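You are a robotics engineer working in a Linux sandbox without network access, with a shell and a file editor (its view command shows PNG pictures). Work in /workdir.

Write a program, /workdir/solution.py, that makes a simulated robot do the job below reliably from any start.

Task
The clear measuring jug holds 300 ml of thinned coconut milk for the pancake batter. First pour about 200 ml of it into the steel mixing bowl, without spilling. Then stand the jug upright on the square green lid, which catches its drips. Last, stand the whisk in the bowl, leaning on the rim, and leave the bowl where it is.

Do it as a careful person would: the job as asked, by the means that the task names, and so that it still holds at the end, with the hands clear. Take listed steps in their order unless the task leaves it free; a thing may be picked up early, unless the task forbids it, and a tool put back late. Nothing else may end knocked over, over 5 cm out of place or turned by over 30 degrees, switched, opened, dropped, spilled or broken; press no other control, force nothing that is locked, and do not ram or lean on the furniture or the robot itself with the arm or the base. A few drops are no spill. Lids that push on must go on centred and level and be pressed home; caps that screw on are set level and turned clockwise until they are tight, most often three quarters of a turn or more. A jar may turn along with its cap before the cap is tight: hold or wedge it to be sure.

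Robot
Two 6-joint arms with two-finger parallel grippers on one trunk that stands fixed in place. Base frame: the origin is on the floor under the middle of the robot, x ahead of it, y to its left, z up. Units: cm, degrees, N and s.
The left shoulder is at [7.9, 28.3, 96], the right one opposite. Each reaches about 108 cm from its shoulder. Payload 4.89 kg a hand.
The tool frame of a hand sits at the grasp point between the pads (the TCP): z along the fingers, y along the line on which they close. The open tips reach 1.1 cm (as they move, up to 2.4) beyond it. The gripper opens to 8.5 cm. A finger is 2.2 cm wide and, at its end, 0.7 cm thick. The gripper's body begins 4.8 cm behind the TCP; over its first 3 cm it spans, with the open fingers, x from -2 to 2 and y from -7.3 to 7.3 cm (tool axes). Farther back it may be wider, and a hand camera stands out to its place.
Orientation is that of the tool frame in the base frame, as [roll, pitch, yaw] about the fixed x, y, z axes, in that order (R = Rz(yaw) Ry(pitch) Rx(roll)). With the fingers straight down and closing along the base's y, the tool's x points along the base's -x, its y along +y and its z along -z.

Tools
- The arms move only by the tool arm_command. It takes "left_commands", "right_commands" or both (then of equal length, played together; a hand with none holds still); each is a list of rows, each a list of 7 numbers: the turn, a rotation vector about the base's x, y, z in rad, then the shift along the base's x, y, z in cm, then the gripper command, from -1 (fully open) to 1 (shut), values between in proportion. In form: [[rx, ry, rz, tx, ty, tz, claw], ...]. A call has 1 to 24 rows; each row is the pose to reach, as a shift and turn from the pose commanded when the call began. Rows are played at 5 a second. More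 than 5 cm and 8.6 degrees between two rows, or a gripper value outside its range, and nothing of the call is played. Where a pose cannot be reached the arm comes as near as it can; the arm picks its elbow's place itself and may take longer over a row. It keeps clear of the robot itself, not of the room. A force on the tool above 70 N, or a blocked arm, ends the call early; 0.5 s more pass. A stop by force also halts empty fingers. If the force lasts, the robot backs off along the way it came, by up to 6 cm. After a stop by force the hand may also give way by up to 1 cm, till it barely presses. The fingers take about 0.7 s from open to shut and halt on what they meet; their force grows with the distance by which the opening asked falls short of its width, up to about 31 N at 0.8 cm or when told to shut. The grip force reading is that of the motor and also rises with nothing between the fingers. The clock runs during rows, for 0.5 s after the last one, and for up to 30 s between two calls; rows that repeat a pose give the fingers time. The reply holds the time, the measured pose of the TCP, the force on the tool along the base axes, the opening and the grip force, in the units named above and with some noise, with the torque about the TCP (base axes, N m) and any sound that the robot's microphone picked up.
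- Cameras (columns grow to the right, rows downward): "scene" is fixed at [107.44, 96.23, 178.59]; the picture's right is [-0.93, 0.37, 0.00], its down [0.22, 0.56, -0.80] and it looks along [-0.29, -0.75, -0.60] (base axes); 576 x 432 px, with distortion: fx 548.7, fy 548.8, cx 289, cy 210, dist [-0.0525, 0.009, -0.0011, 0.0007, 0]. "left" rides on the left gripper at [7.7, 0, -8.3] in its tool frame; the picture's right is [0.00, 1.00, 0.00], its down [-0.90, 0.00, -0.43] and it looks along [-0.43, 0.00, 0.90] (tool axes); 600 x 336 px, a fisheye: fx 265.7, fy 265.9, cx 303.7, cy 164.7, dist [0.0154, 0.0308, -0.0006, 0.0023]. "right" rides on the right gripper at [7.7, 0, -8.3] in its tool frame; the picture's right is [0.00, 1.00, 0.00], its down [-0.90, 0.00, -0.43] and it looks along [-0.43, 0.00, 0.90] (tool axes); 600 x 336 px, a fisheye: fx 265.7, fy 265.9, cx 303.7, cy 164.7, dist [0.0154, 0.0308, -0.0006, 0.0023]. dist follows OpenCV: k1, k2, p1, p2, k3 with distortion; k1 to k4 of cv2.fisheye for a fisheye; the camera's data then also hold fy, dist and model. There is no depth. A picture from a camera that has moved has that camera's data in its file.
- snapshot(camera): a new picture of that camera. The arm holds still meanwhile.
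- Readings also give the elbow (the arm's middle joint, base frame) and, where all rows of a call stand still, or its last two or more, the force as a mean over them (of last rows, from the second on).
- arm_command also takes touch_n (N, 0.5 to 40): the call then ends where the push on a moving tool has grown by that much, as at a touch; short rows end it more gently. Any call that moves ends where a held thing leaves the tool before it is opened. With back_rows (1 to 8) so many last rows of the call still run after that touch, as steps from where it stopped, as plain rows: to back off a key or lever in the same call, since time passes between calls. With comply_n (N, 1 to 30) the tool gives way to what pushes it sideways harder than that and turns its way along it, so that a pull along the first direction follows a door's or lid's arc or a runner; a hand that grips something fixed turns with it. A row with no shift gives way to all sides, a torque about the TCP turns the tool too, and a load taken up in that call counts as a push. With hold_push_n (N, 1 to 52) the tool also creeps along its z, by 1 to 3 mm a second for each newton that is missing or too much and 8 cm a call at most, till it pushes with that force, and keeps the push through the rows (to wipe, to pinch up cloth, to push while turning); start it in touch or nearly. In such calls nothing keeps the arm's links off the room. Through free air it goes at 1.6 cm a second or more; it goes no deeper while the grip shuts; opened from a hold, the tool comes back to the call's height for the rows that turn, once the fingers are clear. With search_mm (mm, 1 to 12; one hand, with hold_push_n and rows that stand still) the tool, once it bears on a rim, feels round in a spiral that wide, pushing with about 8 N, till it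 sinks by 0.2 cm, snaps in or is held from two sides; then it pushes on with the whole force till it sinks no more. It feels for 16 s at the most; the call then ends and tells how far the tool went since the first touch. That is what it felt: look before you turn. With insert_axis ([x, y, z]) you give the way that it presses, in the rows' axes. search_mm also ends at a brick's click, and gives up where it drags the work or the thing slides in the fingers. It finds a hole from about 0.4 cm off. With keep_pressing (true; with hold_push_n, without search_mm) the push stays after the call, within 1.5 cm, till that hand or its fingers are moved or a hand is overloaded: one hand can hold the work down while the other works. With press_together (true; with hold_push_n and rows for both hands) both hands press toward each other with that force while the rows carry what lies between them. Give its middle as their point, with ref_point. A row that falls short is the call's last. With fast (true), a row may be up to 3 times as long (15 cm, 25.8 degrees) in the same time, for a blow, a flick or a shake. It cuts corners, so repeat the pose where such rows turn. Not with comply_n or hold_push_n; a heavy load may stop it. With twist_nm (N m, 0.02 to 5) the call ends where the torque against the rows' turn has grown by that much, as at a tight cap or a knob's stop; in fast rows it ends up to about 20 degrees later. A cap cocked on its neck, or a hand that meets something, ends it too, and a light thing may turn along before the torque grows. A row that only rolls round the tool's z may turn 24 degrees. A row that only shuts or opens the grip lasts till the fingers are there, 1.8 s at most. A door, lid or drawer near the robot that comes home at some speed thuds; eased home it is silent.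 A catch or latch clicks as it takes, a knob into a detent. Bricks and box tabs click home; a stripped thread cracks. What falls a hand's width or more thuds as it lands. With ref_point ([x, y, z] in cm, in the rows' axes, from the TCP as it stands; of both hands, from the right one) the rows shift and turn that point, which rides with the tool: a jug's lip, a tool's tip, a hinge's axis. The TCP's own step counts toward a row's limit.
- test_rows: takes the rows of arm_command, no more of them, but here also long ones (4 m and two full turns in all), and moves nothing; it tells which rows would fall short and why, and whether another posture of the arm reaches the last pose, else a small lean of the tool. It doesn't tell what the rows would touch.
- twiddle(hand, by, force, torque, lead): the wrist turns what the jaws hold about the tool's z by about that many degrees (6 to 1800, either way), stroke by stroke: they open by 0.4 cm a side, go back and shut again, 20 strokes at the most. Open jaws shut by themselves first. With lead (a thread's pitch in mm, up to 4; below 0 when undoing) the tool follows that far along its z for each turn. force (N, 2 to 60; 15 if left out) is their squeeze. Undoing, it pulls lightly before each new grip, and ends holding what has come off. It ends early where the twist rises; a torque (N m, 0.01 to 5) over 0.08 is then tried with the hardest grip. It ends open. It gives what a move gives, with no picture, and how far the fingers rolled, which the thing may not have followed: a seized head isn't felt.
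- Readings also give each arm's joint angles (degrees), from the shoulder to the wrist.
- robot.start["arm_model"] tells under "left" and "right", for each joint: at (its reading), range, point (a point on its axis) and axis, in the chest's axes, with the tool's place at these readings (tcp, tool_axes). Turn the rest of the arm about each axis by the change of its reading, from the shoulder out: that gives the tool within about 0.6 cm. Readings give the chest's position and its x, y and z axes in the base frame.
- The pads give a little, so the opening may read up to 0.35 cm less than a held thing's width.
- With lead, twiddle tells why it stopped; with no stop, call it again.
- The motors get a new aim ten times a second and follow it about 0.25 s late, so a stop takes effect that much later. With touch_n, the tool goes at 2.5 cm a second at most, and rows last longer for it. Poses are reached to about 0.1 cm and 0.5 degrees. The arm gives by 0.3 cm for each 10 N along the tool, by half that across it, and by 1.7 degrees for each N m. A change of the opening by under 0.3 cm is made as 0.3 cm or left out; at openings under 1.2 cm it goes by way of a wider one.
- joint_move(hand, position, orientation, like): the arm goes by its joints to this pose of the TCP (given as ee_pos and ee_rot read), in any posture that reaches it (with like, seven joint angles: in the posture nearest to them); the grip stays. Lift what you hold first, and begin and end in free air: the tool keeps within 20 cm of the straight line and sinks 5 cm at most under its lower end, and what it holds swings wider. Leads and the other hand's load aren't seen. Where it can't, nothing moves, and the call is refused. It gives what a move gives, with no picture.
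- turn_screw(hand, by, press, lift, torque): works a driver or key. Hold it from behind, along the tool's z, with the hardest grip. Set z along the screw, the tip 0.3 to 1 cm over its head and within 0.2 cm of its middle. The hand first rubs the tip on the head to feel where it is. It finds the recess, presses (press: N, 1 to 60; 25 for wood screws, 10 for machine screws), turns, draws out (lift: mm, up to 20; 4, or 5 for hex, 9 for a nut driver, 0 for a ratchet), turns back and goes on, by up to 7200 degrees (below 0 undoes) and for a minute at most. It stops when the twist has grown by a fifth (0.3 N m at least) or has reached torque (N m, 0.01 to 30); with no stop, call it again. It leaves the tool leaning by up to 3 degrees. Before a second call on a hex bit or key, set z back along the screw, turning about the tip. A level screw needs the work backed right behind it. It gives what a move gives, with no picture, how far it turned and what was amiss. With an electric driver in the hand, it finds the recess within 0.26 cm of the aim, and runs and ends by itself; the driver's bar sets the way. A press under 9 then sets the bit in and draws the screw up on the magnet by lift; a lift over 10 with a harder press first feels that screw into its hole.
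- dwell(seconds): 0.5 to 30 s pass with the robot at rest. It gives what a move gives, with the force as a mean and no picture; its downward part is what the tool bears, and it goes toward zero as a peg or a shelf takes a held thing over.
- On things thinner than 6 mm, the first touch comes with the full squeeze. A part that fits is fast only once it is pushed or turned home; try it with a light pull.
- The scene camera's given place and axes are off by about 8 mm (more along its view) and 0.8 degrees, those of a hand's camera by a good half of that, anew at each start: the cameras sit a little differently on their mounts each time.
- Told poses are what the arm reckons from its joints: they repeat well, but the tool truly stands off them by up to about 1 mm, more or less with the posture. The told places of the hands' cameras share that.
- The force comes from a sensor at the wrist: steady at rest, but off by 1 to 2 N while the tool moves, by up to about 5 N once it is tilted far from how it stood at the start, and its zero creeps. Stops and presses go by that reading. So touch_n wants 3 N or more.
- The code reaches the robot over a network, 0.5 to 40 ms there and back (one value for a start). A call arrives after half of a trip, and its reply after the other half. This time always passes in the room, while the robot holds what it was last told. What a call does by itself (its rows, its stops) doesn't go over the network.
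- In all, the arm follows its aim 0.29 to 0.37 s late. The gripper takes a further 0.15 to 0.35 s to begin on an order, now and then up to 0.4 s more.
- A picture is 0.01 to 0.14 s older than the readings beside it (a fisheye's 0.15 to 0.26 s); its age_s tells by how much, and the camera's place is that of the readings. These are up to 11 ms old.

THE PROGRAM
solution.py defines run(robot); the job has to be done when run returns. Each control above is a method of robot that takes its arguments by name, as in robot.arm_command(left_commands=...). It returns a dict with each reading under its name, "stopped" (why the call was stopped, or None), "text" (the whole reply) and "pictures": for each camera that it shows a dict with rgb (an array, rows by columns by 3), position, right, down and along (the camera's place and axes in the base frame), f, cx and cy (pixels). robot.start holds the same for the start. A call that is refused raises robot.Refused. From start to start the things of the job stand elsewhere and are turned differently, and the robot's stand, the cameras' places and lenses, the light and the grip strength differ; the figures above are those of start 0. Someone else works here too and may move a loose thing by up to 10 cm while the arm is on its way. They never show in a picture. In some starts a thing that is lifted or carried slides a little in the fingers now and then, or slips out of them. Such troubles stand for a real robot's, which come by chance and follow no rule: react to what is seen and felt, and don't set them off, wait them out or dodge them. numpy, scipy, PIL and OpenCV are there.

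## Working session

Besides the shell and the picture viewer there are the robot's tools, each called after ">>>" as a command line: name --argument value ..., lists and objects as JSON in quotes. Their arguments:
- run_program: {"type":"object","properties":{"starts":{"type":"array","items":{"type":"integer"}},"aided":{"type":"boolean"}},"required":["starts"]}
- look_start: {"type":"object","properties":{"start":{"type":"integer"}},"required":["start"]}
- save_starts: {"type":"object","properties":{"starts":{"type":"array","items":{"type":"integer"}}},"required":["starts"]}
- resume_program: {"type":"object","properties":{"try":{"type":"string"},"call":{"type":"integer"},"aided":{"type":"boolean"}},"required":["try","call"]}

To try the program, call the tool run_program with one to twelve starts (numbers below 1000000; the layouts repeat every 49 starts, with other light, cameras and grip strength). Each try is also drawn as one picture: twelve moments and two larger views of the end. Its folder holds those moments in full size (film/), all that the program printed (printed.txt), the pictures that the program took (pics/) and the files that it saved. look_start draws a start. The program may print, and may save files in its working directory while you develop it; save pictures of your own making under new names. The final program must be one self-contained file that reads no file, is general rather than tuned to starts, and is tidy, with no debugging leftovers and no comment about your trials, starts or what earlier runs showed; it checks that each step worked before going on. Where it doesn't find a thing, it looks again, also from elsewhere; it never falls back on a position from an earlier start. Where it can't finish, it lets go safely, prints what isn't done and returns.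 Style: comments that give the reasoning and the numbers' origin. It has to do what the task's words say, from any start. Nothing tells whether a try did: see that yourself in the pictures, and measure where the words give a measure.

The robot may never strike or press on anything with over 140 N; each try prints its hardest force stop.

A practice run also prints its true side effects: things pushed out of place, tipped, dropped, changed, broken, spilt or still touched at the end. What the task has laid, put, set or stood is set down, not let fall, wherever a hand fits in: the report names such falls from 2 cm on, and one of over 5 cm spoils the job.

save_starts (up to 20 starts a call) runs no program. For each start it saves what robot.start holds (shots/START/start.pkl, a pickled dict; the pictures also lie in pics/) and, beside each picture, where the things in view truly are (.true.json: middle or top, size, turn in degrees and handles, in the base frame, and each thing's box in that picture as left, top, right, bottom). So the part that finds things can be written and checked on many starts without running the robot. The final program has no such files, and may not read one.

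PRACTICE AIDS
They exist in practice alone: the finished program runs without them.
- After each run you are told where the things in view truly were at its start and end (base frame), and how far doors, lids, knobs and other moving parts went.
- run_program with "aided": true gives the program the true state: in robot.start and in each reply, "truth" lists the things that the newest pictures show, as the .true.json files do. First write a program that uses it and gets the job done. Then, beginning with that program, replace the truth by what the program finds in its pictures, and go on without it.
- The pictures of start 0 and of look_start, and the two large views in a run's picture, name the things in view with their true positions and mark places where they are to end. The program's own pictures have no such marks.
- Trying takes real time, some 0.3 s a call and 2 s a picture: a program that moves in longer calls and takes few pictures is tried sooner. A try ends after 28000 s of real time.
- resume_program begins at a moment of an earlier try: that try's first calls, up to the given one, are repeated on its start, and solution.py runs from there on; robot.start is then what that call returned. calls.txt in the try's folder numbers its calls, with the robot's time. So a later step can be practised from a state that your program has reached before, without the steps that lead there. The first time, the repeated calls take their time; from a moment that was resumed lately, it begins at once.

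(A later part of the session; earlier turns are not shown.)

```bash
cd /workdir && sed -n 1,330p solution.py
```

```text
"""Pour 200 ml from the jug into the bowl, stand the jug on the green lid, stand the whisk in the bowl.

The hands' cameras first survey the counter, whose marble pattern also tells how each camera sits on its
mount. Things are found by fitting their outlines to several pictures at once. The jug is held by its wall and
tipped about its lip in portions, and what is left in it is measured after each. Every step is checked by
sight or feel; after trouble the things are put back, found anew, and the job goes on from where it stands.

Lengths are in cm, angles in degrees, volumes in ml. A pose is a 4 x 4 matrix in the base frame.
"""
import collections
import functools
import itertools

import cv2
import numpy as np
from scipy.ndimage import gaussian_filter1d, maximum_filter
from scipy.optimize import brentq, least_squares
from scipy.spatial.transform import Rotation

TOLD_MILK, TO_POUR = 300.0, 200.0  # from the task's words
WIDEST = 8.5  # the gripper's full opening

# The kitchen and the utensils, as measured on them. A thing's frame has its origin in the middle of its foot,
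# and its x toward the jug's spout or the whisk's balloon.
COUNTER = 80.0  # the height of the worktop
SHELF_FRONT, SHELF_UNDERSIDE = 92.0, 142.0  # the nearest that the wall shelf comes, and its height
JUG_HEIGHT, JUG_RIM, JUG_LIP, JUG_REACH = 12.5, 6.55, 8.5, 9.6  # the radii are to the rim, spout and handle
JUG_FLOOR, JUG_INSIDE, JUG_FLARE = 0.4, 5.0, 0.09  # inside: the floor's height and radius, and the wall's slope
BOWL_HEIGHT, BOWL_RIM = 11.4, 11.4
LID_SEAT, LID_HALF = 0.6, 5.35  # how high the jug stands on the lid, and half the lid's width
WHISK_RADIUS = 2.7  # that of the balloon
UP = np.array([0.0, 0.0, 1.0])


class Trouble(Exception):
    """A step did not work, and the message says how."""


class Lost(Trouble):
    """A thing is nowhere to be seen, so trying again won't help."""


# ---------------------------------------------------------------- geometry

def pose(position, rotation):
    result = np.eye(4)
    result[:3, :3], result[:3, 3] = rotation, position
    return result


def shift(x, y, z):
    return pose([x, y, z], np.eye(3))


def turn(axis, degrees):
    c, s = np.cos(np.radians(degrees)), np.sin(np.radians(degrees))
    i, j = {"x": (1, 2), "y": (2, 0), "z": (0, 1)}[axis]
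    result = np.eye(4)
    result[i, i], result[i, j], result[j, i], result[j, j] = c, -s, s, c
    return result


def nudge(six):
    """The small motion made of a shift (cm) and a rotation vector (degrees)."""
    return pose(six[:3], Rotation.from_rotvec(six[3:], degrees=True).as_matrix())


def standing(place, heading, height=0.0):
    """The pose of a thing that is upright at this place, this high over the counter."""
    return shift(place[0], place[1], COUNTER + height) @ turn("z", heading)


def apply(frame, points):
    return np.asarray(points) @ frame[:3, :3].T + frame[:3, 3]


def unit(vectors):
    return vectors / np.maximum(np.linalg.norm(vectors, axis=-1, keepdims=True), 1e-9)


def wrap(degrees):
    return (degrees + 180) % 360 - 180


def bearing(vector):
    return np.degrees(np.arctan2(vector[1], vector[0]))


def heading_of(frame):
    return bearing(frame[:2, 0])


def tilt_of(frame):
    return np.degrees(np.arccos(np.clip(frame[2, 2], -1, 1)))


def apart(a, b):
    """The level distance between two poses."""
    return np.linalg.norm(a[:2, 3] - b[:2, 3])


def turn_between(a, b):
    return Rotation.from_matrix(b[:3, :3] @ a[:3, :3].T).as_rotvec()


def blend(a, b, share):
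    rotation = Rotation.from_rotvec(turn_between(a, b) * share).as_matrix() @ a[:3, :3]
    return pose(a[:3, 3] + (b[:3, 3] - a[:3, 3]) * share, rotation)


def distance_to_segment(points, a, b):
    share = np.sum((points - a) * (b - a), -1) / np.sum((b - a) ** 2, -1)
    return np.linalg.norm(points - a - np.clip(share, 0, 1)[..., None] * (b - a), axis=-1)


def paced(keys, cm, degrees):
    """Rows from the first key pose through the others, at most so far apart, easing in and out."""
    lengths = [max(np.linalg.norm(b[:3, 3] - a[:3, 3]) / cm,
                   np.degrees(np.linalg.norm(turn_between(a, b))) / degrees, 1e-6)
               for a, b in zip(keys, keys[1:])]
    marks = np.r_[0, np.cumsum(lengths)]
    steps = np.ones(int(np.ceil(marks[-1])) + 1)
    steps[[0, -1]] = 0.5
    rows = []
    for mark in np.cumsum(steps) / steps.sum() * marks[-1]:
        i = min(np.searchsorted(marks, mark) - 1, len(lengths) - 1)
        rows.append(blend(keys[i], keys[i + 1], (mark - marks[i]) / lengths[i]))
    return rows


# ---------------------------------------------------------------- the arms

class Kinematics:
    """Closed-form kinematics of one arm in the posture it starts in: elbow up, wrist not flipped."""

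    # Distances between the joint axes of robot.start["arm_model"]: upper arm, forearm, the wrist's
    # offset from the arm's plane, first to last wrist joint, and from there to the TCP.
    UPPER, FORE, OFFSET, WRIST, HAND = 42.5, 39.2, 13.4, 10.0, 24.2
    # Balls (x, y, z, radius) round the half-open gripper in its own frame: pads, knuckles, body, camera.
    GRIPPER = np.array([[0, 2.6, 0.7, 1.7], [0, -2.6, 0.7, 1.7], [0, 4.2, -6.5, 2.8], [0, -4.2, -6.5, 2.8],
                        [0, 0, -11, 4.5], [0, 0, -17, 4.5], [7.7, 0, -9.5, 3.0]])

    def __init__(self, model, chest):
        self.base = np.add(model["point"][0], chest)
        self.mirror = np.sign(model["axis"][0][2])
        self.limits = np.delete(model["range"], 2, axis=0)  # the third of the seven readings is a dummy

    def plane(self, azimuth):
        ahead = np.stack([np.cos(azimuth), np.sin(azimuth), 0 * azimuth], -1)
        return ahead, np.cross(UP, ahead)

    def forward(self, joints):
        q = np.radians(joints)
        ahead, side = self.plane(self.mirror * q[0])
        upper, fore, link = (ahead * np.sin(a) + UP * np.cos(a)
                             for a in (q[1], q[1] + q[2], q[1] + q[2] - q[3] + np.pi / 2))
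        z = self.mirror * np.cos(q[4]) * side + np.sin(q[4]) * np.cross(side, link)
        x = -link * np.cos(q[5]) - np.cross(z, link) * np.sin(self.mirror * q[5])
        position = (self.base + self.UPPER * upper + self.FORE * fore + self.mirror * self.OFFSET * side
                    + self.WRIST * link + self.HAND * z)
        return pose(position, np.column_stack([x, np.cross(z, x), z]))

    def inverse(self, tools):
        """For tool poses: the joint angles, the reach left over, and the elbow and wrist points."""
        x, z = tools[..., :3, 0], tools[..., :3, 2]
        wrist = tools[..., :3, 3] - self.HAND * z - self.base
        radius = np.maximum(np.hypot(wrist[..., 0], wrist[..., 1]), self.OFFSET)
        azimuth = np.arctan2(wrist[..., 1], wrist[..., 0]) - self.mirror * np.arcsin(self.OFFSET / radius)
        ahead, side = self.plane(azimuth)
        link = unit(np.cross(z, side))
        knee = wrist - self.WRIST * link
        out, high = np.sum(knee * ahead, -1), knee[..., 2]
        span = np.hypot(out, high)
        bend = np.arccos(np.clip((span ** 2 - self.UPPER ** 2 - self.FORE ** 2) / (2 * self.UPPER * self.FORE), -1, 1))
        lean = np.arctan2(out, high) - np.arctan2(self.FORE * np.sin(bend), self.UPPER + self.FORE * np.cos(bend))
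        pitch = lean + bend + np.pi / 2 - np.arctan2(np.sum(link * ahead, -1), link[..., 2])
        swing = np.arccos(np.clip(self.mirror * np.sum(z * side, -1), -1, 1))
        roll = self.mirror * np.arctan2(np.sum(np.cross(x, link) * z, -1), -np.sum(link * x, -1))
        joints = np.degrees(np.stack([self.mirror * azimuth, lean, bend, pitch, swing, roll], -1))
        middle = self.limits[3].mean()
        joints[..., 3] = wrap(joints[..., 3] - middle) + middle
        elbow = self.UPPER * (ahead * np.sin(lean)[..., None] + UP * np.cos(lean)[..., None])
        forearm_end = knee - self.mirror * self.OFFSET * side
        points = np.stack([elbow, forearm_end, knee, wrist], -2) + self.base
        return joints, self.UPPER + self.FORE - span, points

    def room(self, tools, obstacles=()):
        """How easily the arm takes these poses: the least of its margins, in cm; below 0 it doesn't.

        Obstacles are upright cylinders (x, y, radius, height). Three degrees of a joint count as 1 cm.
        """
        tools = np.asarray(tools)
        joints, reach, points = self.inverse(tools)
        to_limit = np.minimum(joints - self.limits[:, 0], self.limits[:, 1] - joints).min(-1)
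        to_singular = 90 - np.abs(joints[..., 4] - 90)
        centres = np.einsum("...ij,kj->...ki", tools[..., :3, :3], self.GRIPPER[:, :3]) + tools[..., None, :3, 3]
        to_forearm = distance_to_segment(centres, points[..., :1, :], points[..., 1:2, :]) - self.GRIPPER[:, 3] - 6
        centres = np.concatenate([centres, points[..., 1:, :]], -2)
        radii = np.r_[self.GRIPPER[:, 3], 7, 7, 7]  # the wrist's housings with their caps
        above = centres[..., 2] - COUNTER
        to_shelf = np.maximum(SHELF_FRONT - centres[..., 0], SHELF_UNDERSIDE - centres[..., 2]) - radii
        margins = [reach - 0.6, (to_limit - 3) / 3, (to_singular - 20) / 3, to_forearm.min(-1), to_shelf.min(-1),
                   3 * (above - radii)[..., 2:].min(-1)]  # only the pads may come down to the counter
        for x, y, radius, height in obstacles:
            beside = np.hypot(centres[..., 0] - x, centres[..., 1] - y) - radius
            gap = np.hypot(np.maximum(beside, 0), np.maximum(above - height, 0)) - radii
            margins.append(3 * gap.min(-1))  # a third as much room to a thing is as good
        return np.min(margins, axis=0)

    def room_along(self, tools, obstacles=()):
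        """The same for a whole path, on which the last joint must not leap across its dead zone."""
        tools = np.asarray(tools)
        roll = self.inverse(tools)[0][..., 5]
        leaps = (np.abs(np.diff(roll, axis=-1)) > 150).any(-1)
        return np.where(leaps, -99.0, self.room(tools, obstacles).min(-1))


class Arm:
    """One arm: keeps track of the pose last commanded, since rows are given relative to that."""

    def __init__(self, robot, side):
        self.robot, self.side = robot, side
        self.model = Kinematics(robot.start["arm_model"][side], robot.start["chest position"])
        self.reply = robot.start
        self.aim = self.measured
        self.claw = -1.0

    def reading(self, name):
        return self.reply[f"{self.side}_{name}"]

    @property
    def measured(self):
        rotation = Rotation.from_euler("xyz", self.reading("ee_rot"), degrees=True)
        return pose(self.reading("ee_pos"), rotation.as_matrix())

    @property
    def joints(self):
        return self.model.inverse(self.aim)[0]

    def play(self, poses, **options):
        """Play rows. Returns whether a touch that was asked for ended them; other stops are trouble."""
        while poses:
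            # Up to 24 rows a call, and fewer where their rotation vectors would grow past a quarter turn.
            part = list(itertools.takewhile(lambda p: np.linalg.norm(turn_between(self.aim, p)) < 1.6, poses[:24]))
            poses = poses[len(part):]
            rows = [np.r_[turn_between(self.aim, p), p[:3, 3] - self.aim[:3, 3], self.claw].tolist() for p in part]
            try:
                self.reply = self.robot.arm_command(**{self.side + "_commands": rows}, **options)
            except self.robot.Refused as refusal:
                raise Trouble(f"the {self.side} arm refused: {refusal}") from refusal
            self.aim = part[-1]
            stopped = self.reply["stopped"]
            if stopped or "out of reach" in self.reply["text"]:
                self.aim = self.measured  # the robot goes on from where it got to
                if stopped and "touch_n" in options:
                    return True
                if stopped or np.linalg.norm((part[-1] - self.aim)[:3, 3]) > 1:
                    raise Trouble(f"the {self.side} arm stopped: {stopped or 'out of reach'}")
        return False

    def move(self, *keys, cm=4.5, degrees=7.5, **options):
        return self.play(paced([self.aim, *keys], cm, degrees), **options)

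    def rest(self, seconds=0.5):
        self.reply = self.robot.dwell(seconds=seconds)

    def open_to(self, width):
        claw = 1 - 2 * width / WIDEST
        if claw != self.claw:
            self.claw = claw
            self.play([self.aim] * 3)

    def raised(self, tool, rise, obstacles):
        """The pose this much higher, and nearer the shoulder if reach is short there."""
        inward = unit((self.model.base - tool[:3, 3]) * [1, 1, 0])
        return max((shift(*(max(rise, 0) * (UP + share * inward))) @ tool for share in (0, 0.3, 0.6)),
                   key=lambda high: min(self.model.room(high, obstacles), ENOUGH))

    def travel(self, goal, obstacles):
        """Take the empty hand to a goal: up, across over all things, and down again.

        Across it goes by its joints, which keeps them within their limits, if need be with the arm drawn in.
        """
        if np.allclose(goal, self.aim, atol=1e-3):
            return
        if np.linalg.norm((goal - self.aim)[:3, 3]) < 3 and np.linalg.norm(turn_between(self.aim, goal)) < 0.25:
            self.move(goal)
            return
        # The pads keep 7 cm over the tallest thing, and over the 16 cm of the small things on the counter.
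        over = COUNTER + max([16] + [height for *_, height in obstacles]) + 7
        highs = [self.raised(tool, over - tool[2, 3], obstacles) for tool in (self.aim, goal)]
        start, end = self.model.inverse(np.array(highs))[0]
        drawn_in = np.r_[(start[0] + end[0]) / 2, 0, 88, 88, 90, (start[5] + end[5]) / 2]
        ends = self.model.room([self.aim, goal], obstacles).min()
        for stations in ([start, end], [start, drawn_in, end]):
            keys = [self.model.forward(a + (b - a) * share)
                    for a, b in zip(stations, stations[1:]) for share in np.linspace(0, 1, 25)]
            if self.model.room(keys, obstacles).min() >= min(ends, 0) and min(k[2, 3] for k in keys) > over - 3:
                self.move(*keys, goal)
                return
        raise Trouble(f"the {self.side} arm has no free way")


# ---------------------------------------------------------------- cameras

MOUNT = shift(7.7, 0, -8.3) @ turn("y", -25.5) @ turn("z", 90)  # a hand's camera in its tool's frame
WORKTOP = ((44, 118), (-62, 62))  # the stretch of counter that the arms can work on


def blurred(image, sigma):
    return cv2.GaussianBlur(image, (0, 0), sigma)


def slopes(image):
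    return cv2.Sobel(image, -1, 1, 0, scale=1 / 8), cv2.Sobel(image, -1, 0, 1, scale=1 / 8)


def level_grid(extent, step, height):
    """Points on a level plane this high over the counter; x grows with the column, y with the row."""
    x, y = np.meshgrid(np.arange(*extent[0], step), np.arange(*extent[1], step))
    return np.stack([x, y, np.full_like(x, COUNTER + height)], -1)


class View:
    """One picture with its camera. Pixels that show the robot's own fingers, or nothing, are NaN."""

    def __init__(self, name, picture, opening=None):
        self.name, self.picture, self.opening = name, picture, opening
        self.told = pose(picture["position"], np.column_stack([picture["right"], picture["down"], picture["along"]]))
        self.camera = self.told
```

```bash
cd /workdir && cat src/40_plan.py
```

```text
# ---------------------------------------------------------------- planning

HEADINGS = np.arange(-180, 180, 15)
CARRY = 13.5  # things travel this high, over the bowl, the jug and the small things on the counter
BACK = 8.0  # a grasp begins this far back, where the camera has the whole jug in view
LEAST, ENOUGH, EASY = -0.3, 1.2, 4.0  # room: what will just do, what a plan should leave, and plenty
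HOPELESS = -900  # a score below this has a step in it that is out of reach
STEEPEST = 74  # the jug is never tipped further; less than 40 ml would stay in it


def rim_grip(angle, side, lean):
    """The pads on the jug's wall, so many degrees round from the spout, and following its flare.

    The hand leans along the wall, camera up, toward either side. It goes as deep as keeps its
    knuckles over the rim, so that the jug may slide a good way before it is lost.
    """
    depth = min(2.0, 3.4 - lean / 20)
    return (turn("z", angle) @ shift(6.3, 0, JUG_HEIGHT) @ turn("y", 6) @ shift(0, 0, -depth)
            @ turn("z", 90 * side) @ turn("y", 180 + lean))


def whisk_grip(side, lean):
    """The pads on the outer half of the handle, which ends up outside the bowl.

    The shut tips reach 2.3 cm past the TCP, so it stays high enough for them to miss the counter.
    """
    back = 1.3 + abs(lean) / 50
    return shift(-9.0, 0, 1.3) @ turn("y", -lean) @ turn("z", 90 + 90 * side) @ turn("y", 180) @ shift(0, 0, -back)


# The jug's slim handle pivots between the pads, and so does the wall at its sides once the jug is
# tipped. Right beside the handle the tipping load presses across the pads, which they bear well.
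# Each grip comes with a cost, in cm of room: a moderate lean holds best and gives the camera the best view.
POURING_GRIPS = [(rim_grip(angle, side, lean), abs(lean - 24) / 20)
                 for angle, side, lean in itertools.product((153, -153), (1, -1), (12, 24, 36))]
CARRYING_GRIPS = [(rim_grip(sign * angle, side, lean), (lean - 20) / 14) for sign, angle, side, lean
                  in itertools.product((1, -1), range(50, 151, 10), (1, -1), (20, 34, 48))]
WHISK_GRIPS = [(whisk_grip(side, lean), abs(lean - 10) / 20 + (side < 0))
               for side, lean in itertools.product((1, -1), (-10, 10, 25, 40, 52))]


def tipped(tilt):
    """The jug tipped about its lip, which stays 4 cm short of the spot that is poured at.

    The lip comes down as far as leaves 2 cm between the jug's belly and the bowl's rim.
    """
    height = np.interp(tilt, [30, 48, 56, 68], [20.8, 16.6, 15.5, 14.6])
    return shift(-4, 0, height) @ turn("y", tilt) @ shift(-JUG_LIP, 0, -JUG_HEIGHT)


def tilt_leaving(milk):
    """The tilt at which this much stays in the jug. The spout's V only runs freely 1.6 cm short of its tip."""
    def surplus(tilt):
        jug = turn("y", tilt)
        return milk_volume(jug, apply(jug, [JUG_LIP - 1.6, 0, JUG_HEIGHT])[2]) - np.clip(milk, 5, 900)

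    return brentq(surplus, 0, 89)


def leaning(bowl, heading):
    """The whisk as it comes to rest in the bowl: raised by 40 degrees, its balloon just past the middle."""
    return standing(bowl[:2, 3], heading) @ shift(-5.85, 0, 10.0) @ turn("y", 40) @ shift(0, 0, -WHISK_RADIUS)


def all_round(place, height=0.0):
    return np.array([standing(place[:2, 3], heading, height) for heading in HEADINGS])


class Options:
    """The ways of doing one step with one hold: goals for the thing, and its paths there.

    Each has the room that it leaves the arm, and a score in which room counts the more the less there is.
    """

    def __init__(self, hold, goals, paths, obstacles, cost):
        tools = paths @ hold.grip
        self.hold, self.goals, self.paths = hold, goals, paths
        self.room = hold.arm.model.room_along(tools, obstacles)
        self.roll = hold.arm.model.inverse(tools[:, 0])[0][:, 5]
        self.score = np.interp(self.room, [LEAST - 0.01, LEAST, ENOUGH, EASY], [-999, -12, -2, 0]) - hold.cost - cost

    def merit(self, roll):
        """The score when coming from this angle of the last joint: a long swing of the wrist costs."""
        return self.score - np.interp(np.abs(self.roll - roll), [0, 150, 200, 350], [0, 1, 4, 5])

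    def before(self, later):
        """Count in the best of the next step's options with the same hold."""
        self.score = self.score + later.merit(self.roll[:, None]).max(-1)
        self.room = np.minimum(self.room, later.room.max())
        return self

    def ranked(self):
        """The options within reach, the best from where the arm is now first: the pose overhead, and the goal."""
        order = np.argsort(-self.merit(self.hold.arm.joints[5]))
        return [(self.paths[i, 0], self.goals[i]) for i in order if self.room[i] >= LEAST]


class Hold:
    """A way to hold a thing: the arm, and the pose of its tool in the thing's frame."""

    def __init__(self, arm, grip, cost=0.0):
        self.arm, self.grip, self.cost = arm, grip, cost

    def visits(self, places, obstacles, cost=0.0):
        """Setting the thing down in these poses, or taking it from there.

        A path runs from overhead straight down the last 4 cm to the place itself; then comes the empty
        hand's way back. Far out, overhead is a little nearer the shoulder, to save reach. Near by it
        isn't: what slips out there would fall toward the counter's edge.
        """
        inward = (self.arm.model.base - places[:, :3, 3]) * [1, 1, 0]
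        nearer = np.interp(np.linalg.norm(inward, axis=1, keepdims=True), [66, 76], [0, 4])
        overhead = places.copy()
        overhead[:, :3, 3] += CARRY * UP + nearer * unit(inward)
        drawn_back = places @ self.grip @ shift(0, 0, -BACK) @ np.linalg.inv(self.grip)
        paths = np.stack([overhead, shift(0, 0, 4) @ places, places, drawn_back], 1)
        return Options(self, places, paths, obstacles, cost)

    def pours(self, bowl, jug, obstacles):
        """Pouring, never from the back wall: best from where the jug stands and at the bowl's middle."""
        headings, nearer = (grid.ravel() for grid in np.meshgrid(np.arange(-125, 126, 5), (0, 3)))
        inward = unit(self.arm.model.base[:2] - bowl[:2, 3])
        spots = np.array([standing(bowl[:2, 3] + inward * n, heading) for heading, n in zip(headings, nearer)])
        path = np.array([shift(0, 0, 4) @ tipped(30)] + [tipped(tilt) for tilt in (30, 48, 60, STEEPEST)])
        cost = np.abs(wrap(headings - bearing(bowl[:2, 3] - jug[:2, 3]))) / 60 + nearer
        return Options(self, spots, spots[:, None] @ path, obstacles, cost)

    def way(self, start, goal, rise, obstacles):
        """Tool poses that carry the thing from one pose to another, turning it about the vertical; or None.

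        The last joint can't cross from +175 to -175 degrees, so the turn may go the long way round.
        On that way the hand leans away from the robot, so the thing is drawn near the shoulder for it.
        """
        model, shares = self.arm.model, np.linspace(0, 1, 41)
        line = start[:3, 3] + np.outer(shares, goal[:3, 3] - start[:3, 3])
        outward = (line - model.base) * [1, 1, 0]
        azimuth = bearing(outward.T) - bearing(outward[0])
        short = wrap(heading_of(goal) - heading_of(start) - azimuth[-1])
        midway = np.sin(np.pi / 2 * np.clip(4 * np.minimum(shares, 1 - shares), 0, 1))[:, None]
        ends = model.room([start @ self.grip, goal @ self.grip], obstacles).min()
        ways = []
        for radius, swing, wait, tipping in itertools.product(
                (200, 85, 76, 68, 60, 54), (short, short - np.copysign(360, short)), (0, 0.08, 0.17),
                (shares, 3 * shares, 3 * shares - 2)):
            excess = np.maximum(np.linalg.norm(outward, axis=1, keepdims=True) - radius, 0)
            headings = azimuth + swing * np.interp(shares, [wait, 1 - wait], [0, 1])
            tip = np.outer(np.clip(tipping, 0, 1), turn_between(start, turn("z", -headings[-1]) @ goal))
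            turns = Rotation.from_rotvec(np.outer(headings, UP), degrees=True) * Rotation.from_rotvec(tip)
            things = np.tile(start, (len(shares), 1, 1))
            things[:, :3, :3] = turns.as_matrix() @ start[:3, :3]
            things[:, :3, 3] = line + midway * (rise * UP - excess * unit(outward))
            tools = things @ self.grip
            ways.append((min(model.room_along(tools, obstacles), ends - 0.4, ENOUGH), list(tools[1:])))
        room, tools = max(ways, key=lambda way: way[0])  # of those that leave enough room, the most direct
        return tools if room >= min(ends - 0.5, LEAST) else None


def best_taking(onward, place, obstacles):
    """Given each hold's options for the next step: the best hold's way of taking the thing, and those options."""
    pairs = [(later.hold.visits(place[None], obstacles).before(later), later) for later in onward]
    return max(pairs, key=lambda pair: pair[0].score[0])


def stopovers(jug, others, obstacles):
    """Poses to stand the jug in for a new grip: where it stood, or on the way to the job's other things.

    Between them the counter is free, as long as the handle keeps clear of the things themselves.
    """
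    here = jug[:2, 3]
    ways = [unit(a[:2, 3] + b[:2, 3] - 2 * here) for a, b in itertools.combinations_with_replacement(others, 2)]
    places = [here] + [here + way * far for way in ways for far in (5, 10, 16, 22)]
    clear = [min(np.hypot(p[0] - x, p[1] - y) - radius for x, y, radius, _ in obstacles) for p in places]
    places = [p for p, gap in zip(places, clear) if gap > JUG_REACH + 1.5] or [here]
    return np.array([standing(p, heading) for p in places for heading in HEADINGS])


def relays(holds, stops, origin, onward, obstacles):
    """For each hold, the options of standing the jug at a stopover from which another hold can go on."""
    onward = sorted(onward, key=lambda later: -later.score.max())[:60]
    further = np.max([later.hold.visits(stops, obstacles).before(later).score for later in onward], axis=0)
    cost = np.linalg.norm(stops[:, :2, 3] - origin[:2, 3], axis=1) / 15 - further
    promising = np.argsort(cost)[:150]
    return [hold.visits(stops[promising], obstacles, cost[promising]) for hold in holds]


def viewing(eye, target, down):
    """The tool pose whose camera looks from the eye at the target, with that heading down in its picture."""
    along = unit(np.subtract(target, eye))
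    right = unit(np.cross(turn("z", down)[:3, 0], along))
    return pose(eye, np.column_stack([right, np.cross(along, right), along])) @ np.linalg.inv(MOUNT)
```

```bash
cd /workdir && cat src/50_job.py
```

```text
# ---------------------------------------------------------------- the job

# Where the left camera stands, what it looks at, and which way is down in its picture; the right one
# mirrors this. The three survey views differ in slant and roll, which is what shows a camera's errors.
SURVEY = [((56, 22, 126), (74, 20), 0), ((72, 40, 120), (78, 20), -65), ((68, 2, 120), (78, 24), 60)]
LOOKOUT = ((36, 60, 126), (74, 4), -55)
# The opening to come with, and the least and most that it may read round the jug's wall or the whisk's handle.
GRASPS = {"jug": (2.5, 0.2, 1.1), "whisk": (4.5, 1.5, 2.4)}
# The things as upright cylinders along their own x: where, radius, height.
BULK = {"bowl": [(0, BOWL_RIM, BOWL_HEIGHT)], "lid": [(0, 7.0, 1.1)],
        "jug": [(0, 6.7, 12.6), (-8, 1.5, 10.7), (7.5, 1.2, 12.6)],
        "whisk": [(-12, 2, 2.5), (-7, 2, 2.5), (-2, 2, 3), (4, 2.5, 5), (11, 3.5, 5.4)]}
READING_TILTS = (42, 36, 30)  # short of where the full jug begins to run, so it can be read right over the bowl


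def same_place(name, a, b):
    turned = abs(wrap(heading_of(a) - heading_of(b))) if name in GRASPS else 0
    return apart(a, b) < 1.5 and turned < 12


class Job:
    def __init__(self, robot):
        self.arms = [Arm(robot, side) for side in ("left", "right")]
        self.eyes = Eyes(robot)
        self.place = {}  # where each thing last stood or lay
        self.held = self.hold = self.first_grip = None
        self.milk = TOLD_MILK  # what the jug holds now
        self.full = None  # what it held at first

    # ------------------------------------------------------------ looking

    def aim_camera(self, arm, eye, target, down):
        mirror = np.array([1, 1 if arm.side == "left" else -1, 1])
        arm.travel(viewing(eye * mirror, np.r_[target, COUNTER] * mirror, down * mirror[1]), self.obstacles())

    def park(self, arm):
        self.aim_camera(arm, *LOOKOUT)
        arm.open_to(WIDEST)

    def use(self, arm):
        """Only one arm at a time is over the counter; the other watches from the side."""
        self.park(self.other(arm))

    def other(self, arm):
        return self.arms[arm is self.arms[0]]

    def look(self, arm):
        arm.rest()  # a picture is up to 0.26 s old, and the arm must have stood still by then
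        return self.eyes.view(arm.side, arm.reading("gripper_width"))

    def look_from_all_sides(self, arm):
        other = self.other(arm)
        return [self.look(arm), self.eyes.view(other.side, other.reading("gripper_width")), self.eyes.view("scene")]

    def kind(self, name, guess):
        """How a thing has to be looked for, given where it may be."""
        if name == "lid" and self.held == "jug":
            return "half-hidden lid"  # the milk and the arm may block two of the three views
        partner = {"jug": "lid", "lid": "jug"}.get(name)
        if partner in self.place and apart(guess, self.place[partner]) < LID_HALF + JUG_INSIDE:
            return "stacked " + name
        return "leaning whisk" if name == "whisk" and tilt_of(guess) > 20 else name

    def see(self, name, views, guess):
        return self.eyes.see(self.kind(name, guess), views, guess, self.milk)

    def search(self, name, views):
        """The sighting of a thing wherever it is, or None. Its last place comes first, as other things look alike."""
        sighting = self.glance(name, views) if name in self.place else None
        if name == "whisk" and self.whisk_was_at_bowl():
            guesses = [leaning(self.place["bowl"], heading) for heading in HEADINGS]
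            sighting = best_of([sighting] + [self.see(name, views, guess) for guess in guesses])
        if not sighting:
            tries = (self.see(name, views, guess) for guess in self.eyes.guesses(name, views, self.milk))
            sighting = next((seen for seen in tries if seen and shows_in_most(name, views, seen)), None)
        if name == "jug" and sighting:
            return self.see(name, views, facing(views, sighting))
        return sighting

    def survey(self):
        """Find all four things from both hands' stations; what isn't found is looked for from further spots."""
        missing = list(BULK)
        for aside in ([0, 0, 0], [5, -6, -3], [-4, 8, 3]):
            views = []
            for arm in self.arms[::-1]:
                self.use(arm)
                for eye, target, down in SURVEY:
                    self.aim_camera(arm, np.add(eye, aside), np.add(target, aside[:2]), down)
                    views.append(self.look(arm))
            views.append(self.eyes.view("scene"))
            if not self.eyes.errors:
                self.eyes.calibrate(views)
            for name in missing[:]:
                if sighting := self.search(name, views):
                    missing.remove(name)
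                    self.place[name] = sighting.place
                    if name == "jug" and self.full is None:
                        # A millimetre of level is 9 ml, so the stated amount stands unless it is clearly not so.
                        off = milk_volume(sighting.place, sighting.level) - TOLD_MILK
                        self.full = self.milk = TOLD_MILK + off * np.interp(abs(off), [12, 24], [0, 1])
            if not missing:
                return
        raise Lost("could not find the " + " or the ".join(missing))

    def glance(self, name, views):
        """The sighting of a thing at or near its last place, or None."""
        last = self.place[name]
        sighting = self.see(name, views, last)
        if self.kind(name, last).startswith(("stacked", "leaning")):
            return sighting
        # A thing that was moved may still overlap its old outline, so a better place is always looked for.
        return unless_beaten(sighting, self.see(name, views, self.eyes.guesses(name, views, self.milk, last)[0]))

    def confirm(self, arm, *names):
        """Check with an empty hand that things are in their places; if in doubt, survey the counter again."""
        views = self.look_from_all_sides(arm)
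        seen = {name: self.glance(name, views) for name in names}
        if all(now and same_place(name, now.place, self.place[name]) for name, now in seen.items()):
            self.place.update({name: now.place for name, now in seen.items()})
        else:
            self.survey()

    def obstacles(self, *without):
        """The things on the counter as upright cylinders."""
        tops = [(apply(place, [x, 0, height]), radius) for name, place in self.place.items()
                if name not in without and name != self.held for x, radius, height in BULK[name]]
        return [(top[0], top[1], radius, top[2] - COUNTER) for top, radius in tops]

    # ------------------------------------------------------------ taking, carrying and setting down

    def holds(self, grips):
        return [Hold(arm, *grip) for arm in self.arms for grip in grips]

    @property
    def carried(self):
        return self.hold.arm.aim @ np.linalg.inv(self.hold.grip)

    def gripping(self, arm, name):
        _, least, most = GRASPS[name]
        return least < arm.reading("gripper_width") < most

    def take(self, name, taking):
        """Take a thing up. Returns False if a close look shows that it has been moved."""
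        hold, arm, planned = taking.hold, taking.hold.arm, self.place[name]

        def come_near():
            self.use(arm)
            arm.open_to(GRASPS[name][0])
            arm.travel(self.place[name] @ hold.grip @ shift(0, 0, -BACK), self.obstacles())

        come_near()
        self.confirm(arm, name)
        if not same_place(name, planned, self.place[name]):
            return False
        come_near()
        overhead, above, there, back = hold.visits(self.place[name][None], []).paths[0] @ hold.grip
        met = arm.move(there, cm=0.5, touch_n=8)
        if not met:
            arm.open_to(0)
        if met or not self.gripping(arm, name):
            arm.open_to(GRASPS[name][0])
            arm.move(back, cm=2)
            raise Trouble(f"the fingers missed the {name}")
        self.held, self.hold, self.first_grip = name, Hold(arm, hold.grip), hold.grip
        arm.move(above, cm=1.5)
        if not self.check_grip():
            raise Trouble(f"the {name} does not sit well in the fingers")
        arm.move(overhead, cm=3)
        return True

    def feel_grip(self):
        self.hold.arm.rest()
        if not self.gripping(self.hold.arm, self.held):
            raise Trouble(f"the {self.held} slipped out of the fingers")

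    def see_grip(self, kind, milk, doubt=0):
        """Measure how the jug sits in the fingers now. Returns the sighting, or None.

        It may have slid down, or swung about the pinch. A fit finds its way from some 10 degrees off,
        so guesses 18 degrees to either side leave no gap.
        """
        arm = self.hold.arm
        self.feel_grip()
        views = [self.look(arm)]

        def seen(swings, volumes):
            guesses = (arm.aim @ turn("y", swing) @ np.linalg.inv(self.hold.grip) @ shift(0, 0, -slide)
                       for swing in swings for slide in (0, 1.5))
            return best_of(self.eyes.see(kind, views, guess, volume, arm.aim)
                           for guess in guesses for volume in volumes)

        sighting = unless_beaten(seen([0], np.unique([milk - doubt, milk, milk + doubt])), seen([-18, 18], [milk]))
        if sighting:
            self.hold.grip = np.linalg.inv(sighting.place) @ arm.aim
        return sighting

    def check_grip(self):
        """Whether the thing sits well in the fingers.

        Of the whisk the hand's camera only sees the handle. It may droop, but what it is set on turns it back.
        """
        if self.held == "whisk":
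            self.feel_grip()
            return True
        return self.see_grip("held jug", self.milk) is not None and not self.jug_has_slid()

    def jug_has_slid(self):
        """By more than half of the pads' 4 cm."""
        return self.hold.grip[2, 3] - self.first_grip[2, 3] > 2

    def approach(self, options, aside=0.0):
        """Carry the thing over the best goal that there is a way to, or so far short of it. Returns the goal."""
        arm, obstacles = self.hold.arm, self.obstacles()
        rise = 4.0 if self.held == "whisk" else 0.0  # the whisk's ends may swing over the jug on its lid
        for overhead, goal in options.ranked()[:40]:
            beside = shift(*(aside * unit((goal - goal @ self.hold.grip)[:3, 3] * [1, 1, 0]))) @ overhead
            stop = beside if arm.model.room(beside @ self.hold.grip, obstacles) > ENOUGH else overhead
            way = self.hold.way(self.carried, stop, rise * (apart(self.carried, stop) > 3), obstacles)
            if way:
                arm.move(*way, cm=3.5, degrees=7)
                return goal
        raise Trouble(f"the {arm.side} arm cannot take the {self.held} there")

    def come_over(self, name, options, aside=0.0):
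        """Carry the thing over the bowl or the lid, following that if it has been moved. Returns the goal."""
        for _ in range(3):
            self.approach(options(), aside)
            last, now = self.place[name], self.glance(name, self.look_from_all_sides(self.hold.arm))
            if not now:
                break
            self.place[name] = now.place
            if same_place(name, last, now.place):
                return self.approach(options())
        raise Trouble(f"the {name} is not where it was")

    def lower(self, goal):
        """Bring the thing down on its place, let go and draw back."""
        arm, name = self.hold.arm, self.held
        arm.move(shift(0, 0, 4) @ goal @ self.hold.grip, cm=3)
        self.check_grip()
        tool = goal @ self.hold.grip
        arm.move(shift(0, 0, 1.2) @ tool, cm=1.5)
        # The jug goes on until it is felt to stand. The bowl is too light to be felt before it gives way.
        arm.move(shift(0, 0, -1.2 if name == "jug" else 0.3) @ tool, cm=0.25, touch_n=4)
        self.place[name] = goal
        self.held = self.hold = None
        arm.open_to(GRASPS[name][0])
        arm.move(arm.aim @ shift(0, 0, -BACK), cm=2)

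    def let_go(self):
        """After trouble: put back what is still in the fingers."""
        if not self.held:
            return
        arm, place = self.hold.arm, self.place[self.held]
        arm.rest()
        if not self.gripping(arm, self.held):
            self.place[self.held] = standing(self.carried[:2, 3], heading_of(self.carried))
            self.held = self.hold = None
        elif apart(self.carried, place) < 5:
            self.lower(place)
        else:
            turns = HEADINGS if self.held == "jug" else np.zeros(1)
            places = np.array([place @ turn("z", angle) for angle in turns])
            self.lower(self.approach(self.hold.visits(places, self.obstacles(), abs(turns) / 10)))

    def stopover(self, holds, onward):
        stops = stopovers(self.place["jug"], [self.place[n] for n in ("bowl", "lid", "whisk")], self.obstacles("jug"))
        return relays(holds, stops, self.place["jug"], onward, self.obstacles("jug"))

    def stand_by_the_way(self, options):
        arm = self.hold.arm
        self.lower(self.approach(options))
        self.confirm(arm, "jug")

    def fetch_jug(self, onward):
        """Take the jug in a hold with which it can go on; if it stands badly for that, first stand it better."""
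        wanted = min(ENOUGH, max(later.room.max() for later in onward()))
        for _ in range(6):
            jug, obstacles = self.place["jug"], self.obstacles("jug")
            taking, _ = best_taking(onward(), jug, obstacles)
            if taking.room[0] >= max(wanted, LEAST):
                if self.take("jug", taking):
                    return
                continue
            holds = [hold for hold in self.holds(CARRYING_GRIPS) if hold.visits(jug[None], obstacles).room[0] > LEAST]
            if not holds:
                break
            taking, later = best_taking(self.stopover(holds, onward()), jug, obstacles)
            if taking.score[0] < HOPELESS:
                break
            if self.take("jug", taking):
                self.stand_by_the_way(later)
                wanted = LEAST
        raise Trouble("neither arm can take the jug there")

    # ------------------------------------------------------------ pouring

    def onto_lid(self, hold):
        return hold.visits(all_round(self.place["lid"], LID_SEAT), self.obstacles("jug", "lid"))

    def pouring(self, holds):
        """The options for pouring, if possible only those from which the lid can be reached as well."""
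        def pours():
            return [hold.pours(self.place["bowl"], self.place["jug"], self.obstacles("jug")) for hold in holds]

        through = [option.before(self.onto_lid(option.hold)) for option in pours()]
        return through if max(option.room.max() for option in through) > (LEAST if self.held else 0.5) else pours()

    def tip(self, spot, tilt, degrees=4.0):
        """Tip the jug about its lip to this tilt, by so many degrees a row."""
        now = tilt_of(self.carried)
        tilts = np.linspace(now, tilt, int(abs(tilt - now) / 4) + 2)[1:]
        self.hold.arm.move(*[spot @ tipped(t) @ self.hold.grip for t in tilts], cm=2, degrees=degrees)

    def read_milk(self, spot, expected):
        """Measure what is in the jug. Tipped, it shows that best: the surface's edges move a millimetre for 3 ml.

        If the milk doesn't stand out clearly, another tilt puts something else behind it.
        """
        sightings = []
        for tilt in READING_TILTS:
            self.tip(spot, tilt)
            sightings.append(self.see_grip("tipped jug", expected, doubt=25))
            best = best_of(sightings)
            if best and best.score > 0.42:
                break
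        if not best:
            raise Trouble("the milk in the jug cannot be seen")
        return milk_volume(best.place, best.level)

    def pour(self):
        """Pour in portions, measuring what is left after each, since what is too much can't be taken back."""
        self.fetch_jug(lambda: self.pouring(self.holds(POURING_GRIPS)))
        spot = self.come_over("bowl", lambda: self.pouring([self.hold])[0])
        arm = self.hold.arm
        self.check_grip()  # a swing on the way here would add to the tilt
        arm.move(spot @ tipped(30) @ self.hold.grip, cm=2)
        try:
            milk = self.read_milk(spot, self.milk)
            if self.milk < self.full:  # after an interruption
                self.milk = milk
            keep, lag = self.full - TO_POUR, 0.0  # lag: how much further than reckoned the jug has to be tipped
            for _ in range(12):
                if self.has_poured():
                    return
                if self.jug_has_slid():
                    raise Trouble("the jug is sliding out of the fingers")
                bowl = self.glance("bowl", self.look_from_all_sides(arm))
                if bowl and apart(bowl.place, self.place["bowl"]) > 2.5:  # less than that does no harm
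                    raise Trouble("the bowl has been moved")
                # A degree of tilt is 13 ml, and the tilt may be off by 4 degrees at first and by 1 later:
                # so 70 ml are held back, then about 20. The last step is made large enough for the milk to run.
                aim = keep + max(0.4 * (self.milk - keep) - 10, -3)
                tilt = min(tilt_leaving(aim) + lag, STEEPEST)
                self.tip(spot, min(tilt_leaving(self.milk) + lag, tilt) - 5)
                self.milk = aim
                self.tip(spot, tilt, degrees=0.7)
                arm.rest(4)  # until the stream has thinned to a trickle
                tool = arm.aim
                self.milk = self.read_milk(spot, aim)
                # The new look at the grip may tell another tilt for that pour; the lower one errs toward too little.
                lag = min(tilt, tilt_of(tool @ np.linalg.inv(self.hold.grip))) - tilt_leaving(self.milk)
            raise Trouble("the milk does not run as it should")
        finally:
            self.tip(spot, 30)
            arm.move(arm.raised(arm.aim, 4, self.obstacles()))

    def has_poured(self):
        """Less than 8 ml more can't be poured on purpose: that is little over half a degree of tilt."""
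        return self.full is not None and self.full - self.milk > TO_POUR - 8

    # ------------------------------------------------------------ the jug and the whisk

    def stand_jug(self):
        def onward():
            return [self.onto_lid(hold) for hold in self.holds(CARRYING_GRIPS)]

        if self.held and self.onto_lid(self.hold).room.max() < LEAST:
            self.stand_by_the_way(self.stopover([self.hold], onward())[0])
        if not self.held:
            self.fetch_jug(onward)
        arm = self.hold.arm
        # From straight above the milk would hide the lid, so the last look at it is from 9 cm beside.
        self.lower(self.come_over("lid", lambda: self.onto_lid(self.hold), aside=9))
        self.confirm(arm, "jug", "lid")

    def jug_is_on_lid(self):
        """Within 1.2 cm of the middle the foot is borne all round, and the lid's low rim tilts it by 3 degrees."""
        jug = self.place["jug"]
        return self.held != "jug" and apart(jug, self.place["lid"]) < 1.2 and tilt_of(jug) < 7

    def into_bowl(self, hold):
        return hold.visits(np.array([leaning(self.place["bowl"], heading) for heading in HEADINGS]),
                           self.obstacles("bowl", "whisk"))

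    def stand_whisk(self):
        taking, _ = best_taking([self.into_bowl(hold) for hold in self.holds(WHISK_GRIPS)],
                                self.place["whisk"], self.obstacles("whisk"))
        if taking.room[0] < LEAST:
            raise Trouble("neither arm can take the whisk to the bowl")
        if self.take("whisk", taking):
            self.lower(self.come_over("bowl", lambda: self.into_bowl(self.hold)))
            self.confirm(taking.hold.arm, "bowl", "whisk")

    def whisk_was_at_bowl(self):
        """Whether it was last known so near that it may have come to lean in the bowl."""
        return len(self.place) == len(BULK) and apart(self.place["whisk"], self.place["bowl"]) < 1.5 * BOWL_RIM

    def whisk_is_in_bowl(self):
        whisk = self.place["whisk"]
        balloon = whisk @ shift(11, 0, WHISK_RADIUS)
        return self.held != "whisk" and apart(balloon, self.place["bowl"]) < 6 and tilt_of(whisk) > 25

    # ------------------------------------------------------------ all in order

    def undone(self):
        """The steps that remain, going by what was last seen."""
        steps = [("pouring 200 ml into the bowl", self.has_poured, self.pour),
                 ("standing the jug on the lid", self.jug_is_on_lid, self.stand_jug),
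                 ("standing the whisk in the bowl", self.whisk_is_in_bowl, self.stand_whisk)]
        return [(text, step) for text, done, step in steps if len(self.place) < len(BULK) or not done()]

    def work(self):
        """Do the next step until none is left. After trouble, put things back, find them anew and go on."""
        in_order = False
        for _ in range(14):
            try:
                if not in_order:
                    self.let_go()
                    self.survey()
                    in_order = True
                if not self.undone():
                    return
                _, step = self.undone()[0]
                step()
            except Trouble as trouble:
                print(f"Trouble: {trouble}.")
                in_order = False
                if isinstance(trouble, Lost):
                    return

    def withdraw(self):
        self.let_go()
        for arm in sorted(self.arms, key=lambda arm: -arm.aim[0, 3]):  # first the one that is further out
            self.park(arm)


def run(robot):
    job = Job(robot)
    job.work()
    try:
        job.withdraw()
    except Trouble as trouble:
        print(f"Trouble: {trouble}.")
    undone = [text for text, _ in job.undone()]
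    print("Not done: " + "; ".join(undone) + "." if undone else f"Done, with {job.full - job.milk:.0f} ml poured.")
```

```bash
cd /workdir && cat tools/fake.py; ls src; nproc
```

```text
"""dry run of the job with a fake robot: kinematics and logic only"""
import sys,json,pickle,time,traceback
src=''.join(open(f'/workdir/src/{f}').read() for f in ('00_head.py','10_geom.py','20_arm.py','30_view.py','32_shapes.py','34_fit.py','36_eyes.py','40_plan.py','50_job.py')); exec(src)
NAMES={'jug':'measuring jug','bowl':'steel mixing bowl','lid':'green tub lid','whisk':'whisk'}
class Robot:
    def __init__(s,st):
        s.start=pickle.load(open(f'/workdir/shots/{st}/start.pkl','rb')); s.r=dict(s.start); s.t=0; s.calls=0; s.minroom=99; s.minx=999
    def arm_command(s,left_commands=None,right_commands=None,**kw):
        side='left' if left_commands else 'right'; rows=np.array(left_commands or right_commands); s.t+=len(rows)*.2+.5; s.calls+=1
        d=np.diff(np.r_[np.zeros((1,7)),rows],axis=0); assert np.linalg.norm(d[:,3:6],axis=1).max()<=5 and np.linalg.norm(d[:,:3],axis=1).max()<=.15
        arm=[a for a in job.arms if a.side==side][0]
        T=[pose(arm.aim[:3,3]+r[3:6],Rotation.from_rotvec(r[:3]).as_matrix()@arm.aim[:3,:3]) for r in rows]
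        s.minroom=min(s.minroom,float(arm.model.room_along([arm.aim]+T)))
        if job.held: s.minx=min([s.minx]+[(t@np.linalg.inv(job.hold.grip))[0,3] for t in T])
        s.r=dict(s.r); s.r[side+'_gripper_width']=max((1-rows[-1][6])*4.25,2. if job.stage=='whisk' else .5); s.r['text']=''; s.r['stopped']=None; return s.r
    def dwell(s,seconds): s.t+=seconds; s.calls+=1; return s.r
Robot.Refused=KeyError; facing=lambda v,s:s.place; shows_in_most=lambda *a:True
class Eyes:
    def __init__(s,robot): s.errors=1
    def view(s,*a): return None
    def see(s,kind,views,guess,milk,tool=None):
        if tool is not None: milk=job.milk
        return Sighting(guess,milk_level(guess,milk),1.)
    def guesses(s,name,views,milk,near=None): return [job.place.get(name,TRUE[name])]
rng=np.random.default_rng(int(sys.argv[1]) if len(sys.argv)>1 else 0); noise=float(sys.argv[2]) if len(sys.argv)>2 else 0
def jog(c):
    a=rng.uniform(0,6.28); return np.array(c[:2])+noise*np.array([np.cos(a),np.sin(a)])
_take=Job.take; _lower=Job.lower
def take(s,name,t):
    global o; s.stage=name; o+=f' | {name} lean{np.degrees(np.arcsin(t.hold.grip[2,0])):.0f} {t.hold.arm.side[0].upper()} {t.room[0]:.1f} q6 {t.roll[0]:.0f}'; return _take(s,name,t)
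def lower(s,goal,*a):
    global o; o+=f' ->q6 {s.hold.arm.joints[5]:.0f} {apart(goal,s.place[s.held]):.0f}cm {wrap(heading_of(goal)-heading_of(s.place[s.held])):.0f}'; return _lower(s,goal,*a)
Job.take=take; Job.lower=lower
for st in ([int(x) for x in sys.argv[3:]] or range(49)):
    th={}
    for c in ('scene','left','right'):
        for t in json.load(open(f'/workdir/shots/{st}/pics/000_{c}.true.json'))['things']: th.setdefault(t['name'],t)
    TRUE={k:standing(jog(th[v]['centre']),th[v]['yaw']+rng.uniform(-3,3)*noise) for k,v in NAMES.items()}; TRUE['jug']=TRUE['jug']@turn('z',181.5)@shift(.63,0,0)
    if apart(TRUE['jug'],TRUE['bowl'])<21 or apart(TRUE['jug'],TRUE['lid'])<16 or min(np.linalg.norm(apply(TRUE['whisk'],[x,0,0])[:2]-TRUE[k][:2,3])-r for x in (-14,-7,0,7,14) for k,r in (('bowl',13),('lid',8),('jug',9)))<0: continue
    robot=Robot(st); job=Job(robot); job.stage=''; o=''; t0=time.time()
    try:
        job.survey(); job.pour(); job.stand_jug(); job.stand_whisk(); job.withdraw(); assert not job.undone(),job.undone()
    except Trouble as e: o+=' !!! '+str(e)+' '+str([f.name for f in traceback.extract_tb(e.__traceback__)][1:])
    print(f'{st:2d} {robot.t:.0f}s {robot.calls} room {robot.minroom:.1f} edge {robot.minx-min(t[0,3] for t in TRUE.values()):.0f} cpu {time.time()-t0:.1f}'+o)
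00_head.py
10_geom.py
20_arm.py
30_view.py
32_shapes.py
34_fit.py
36_eyes.py
40_plan.py
50_job.py
2
```

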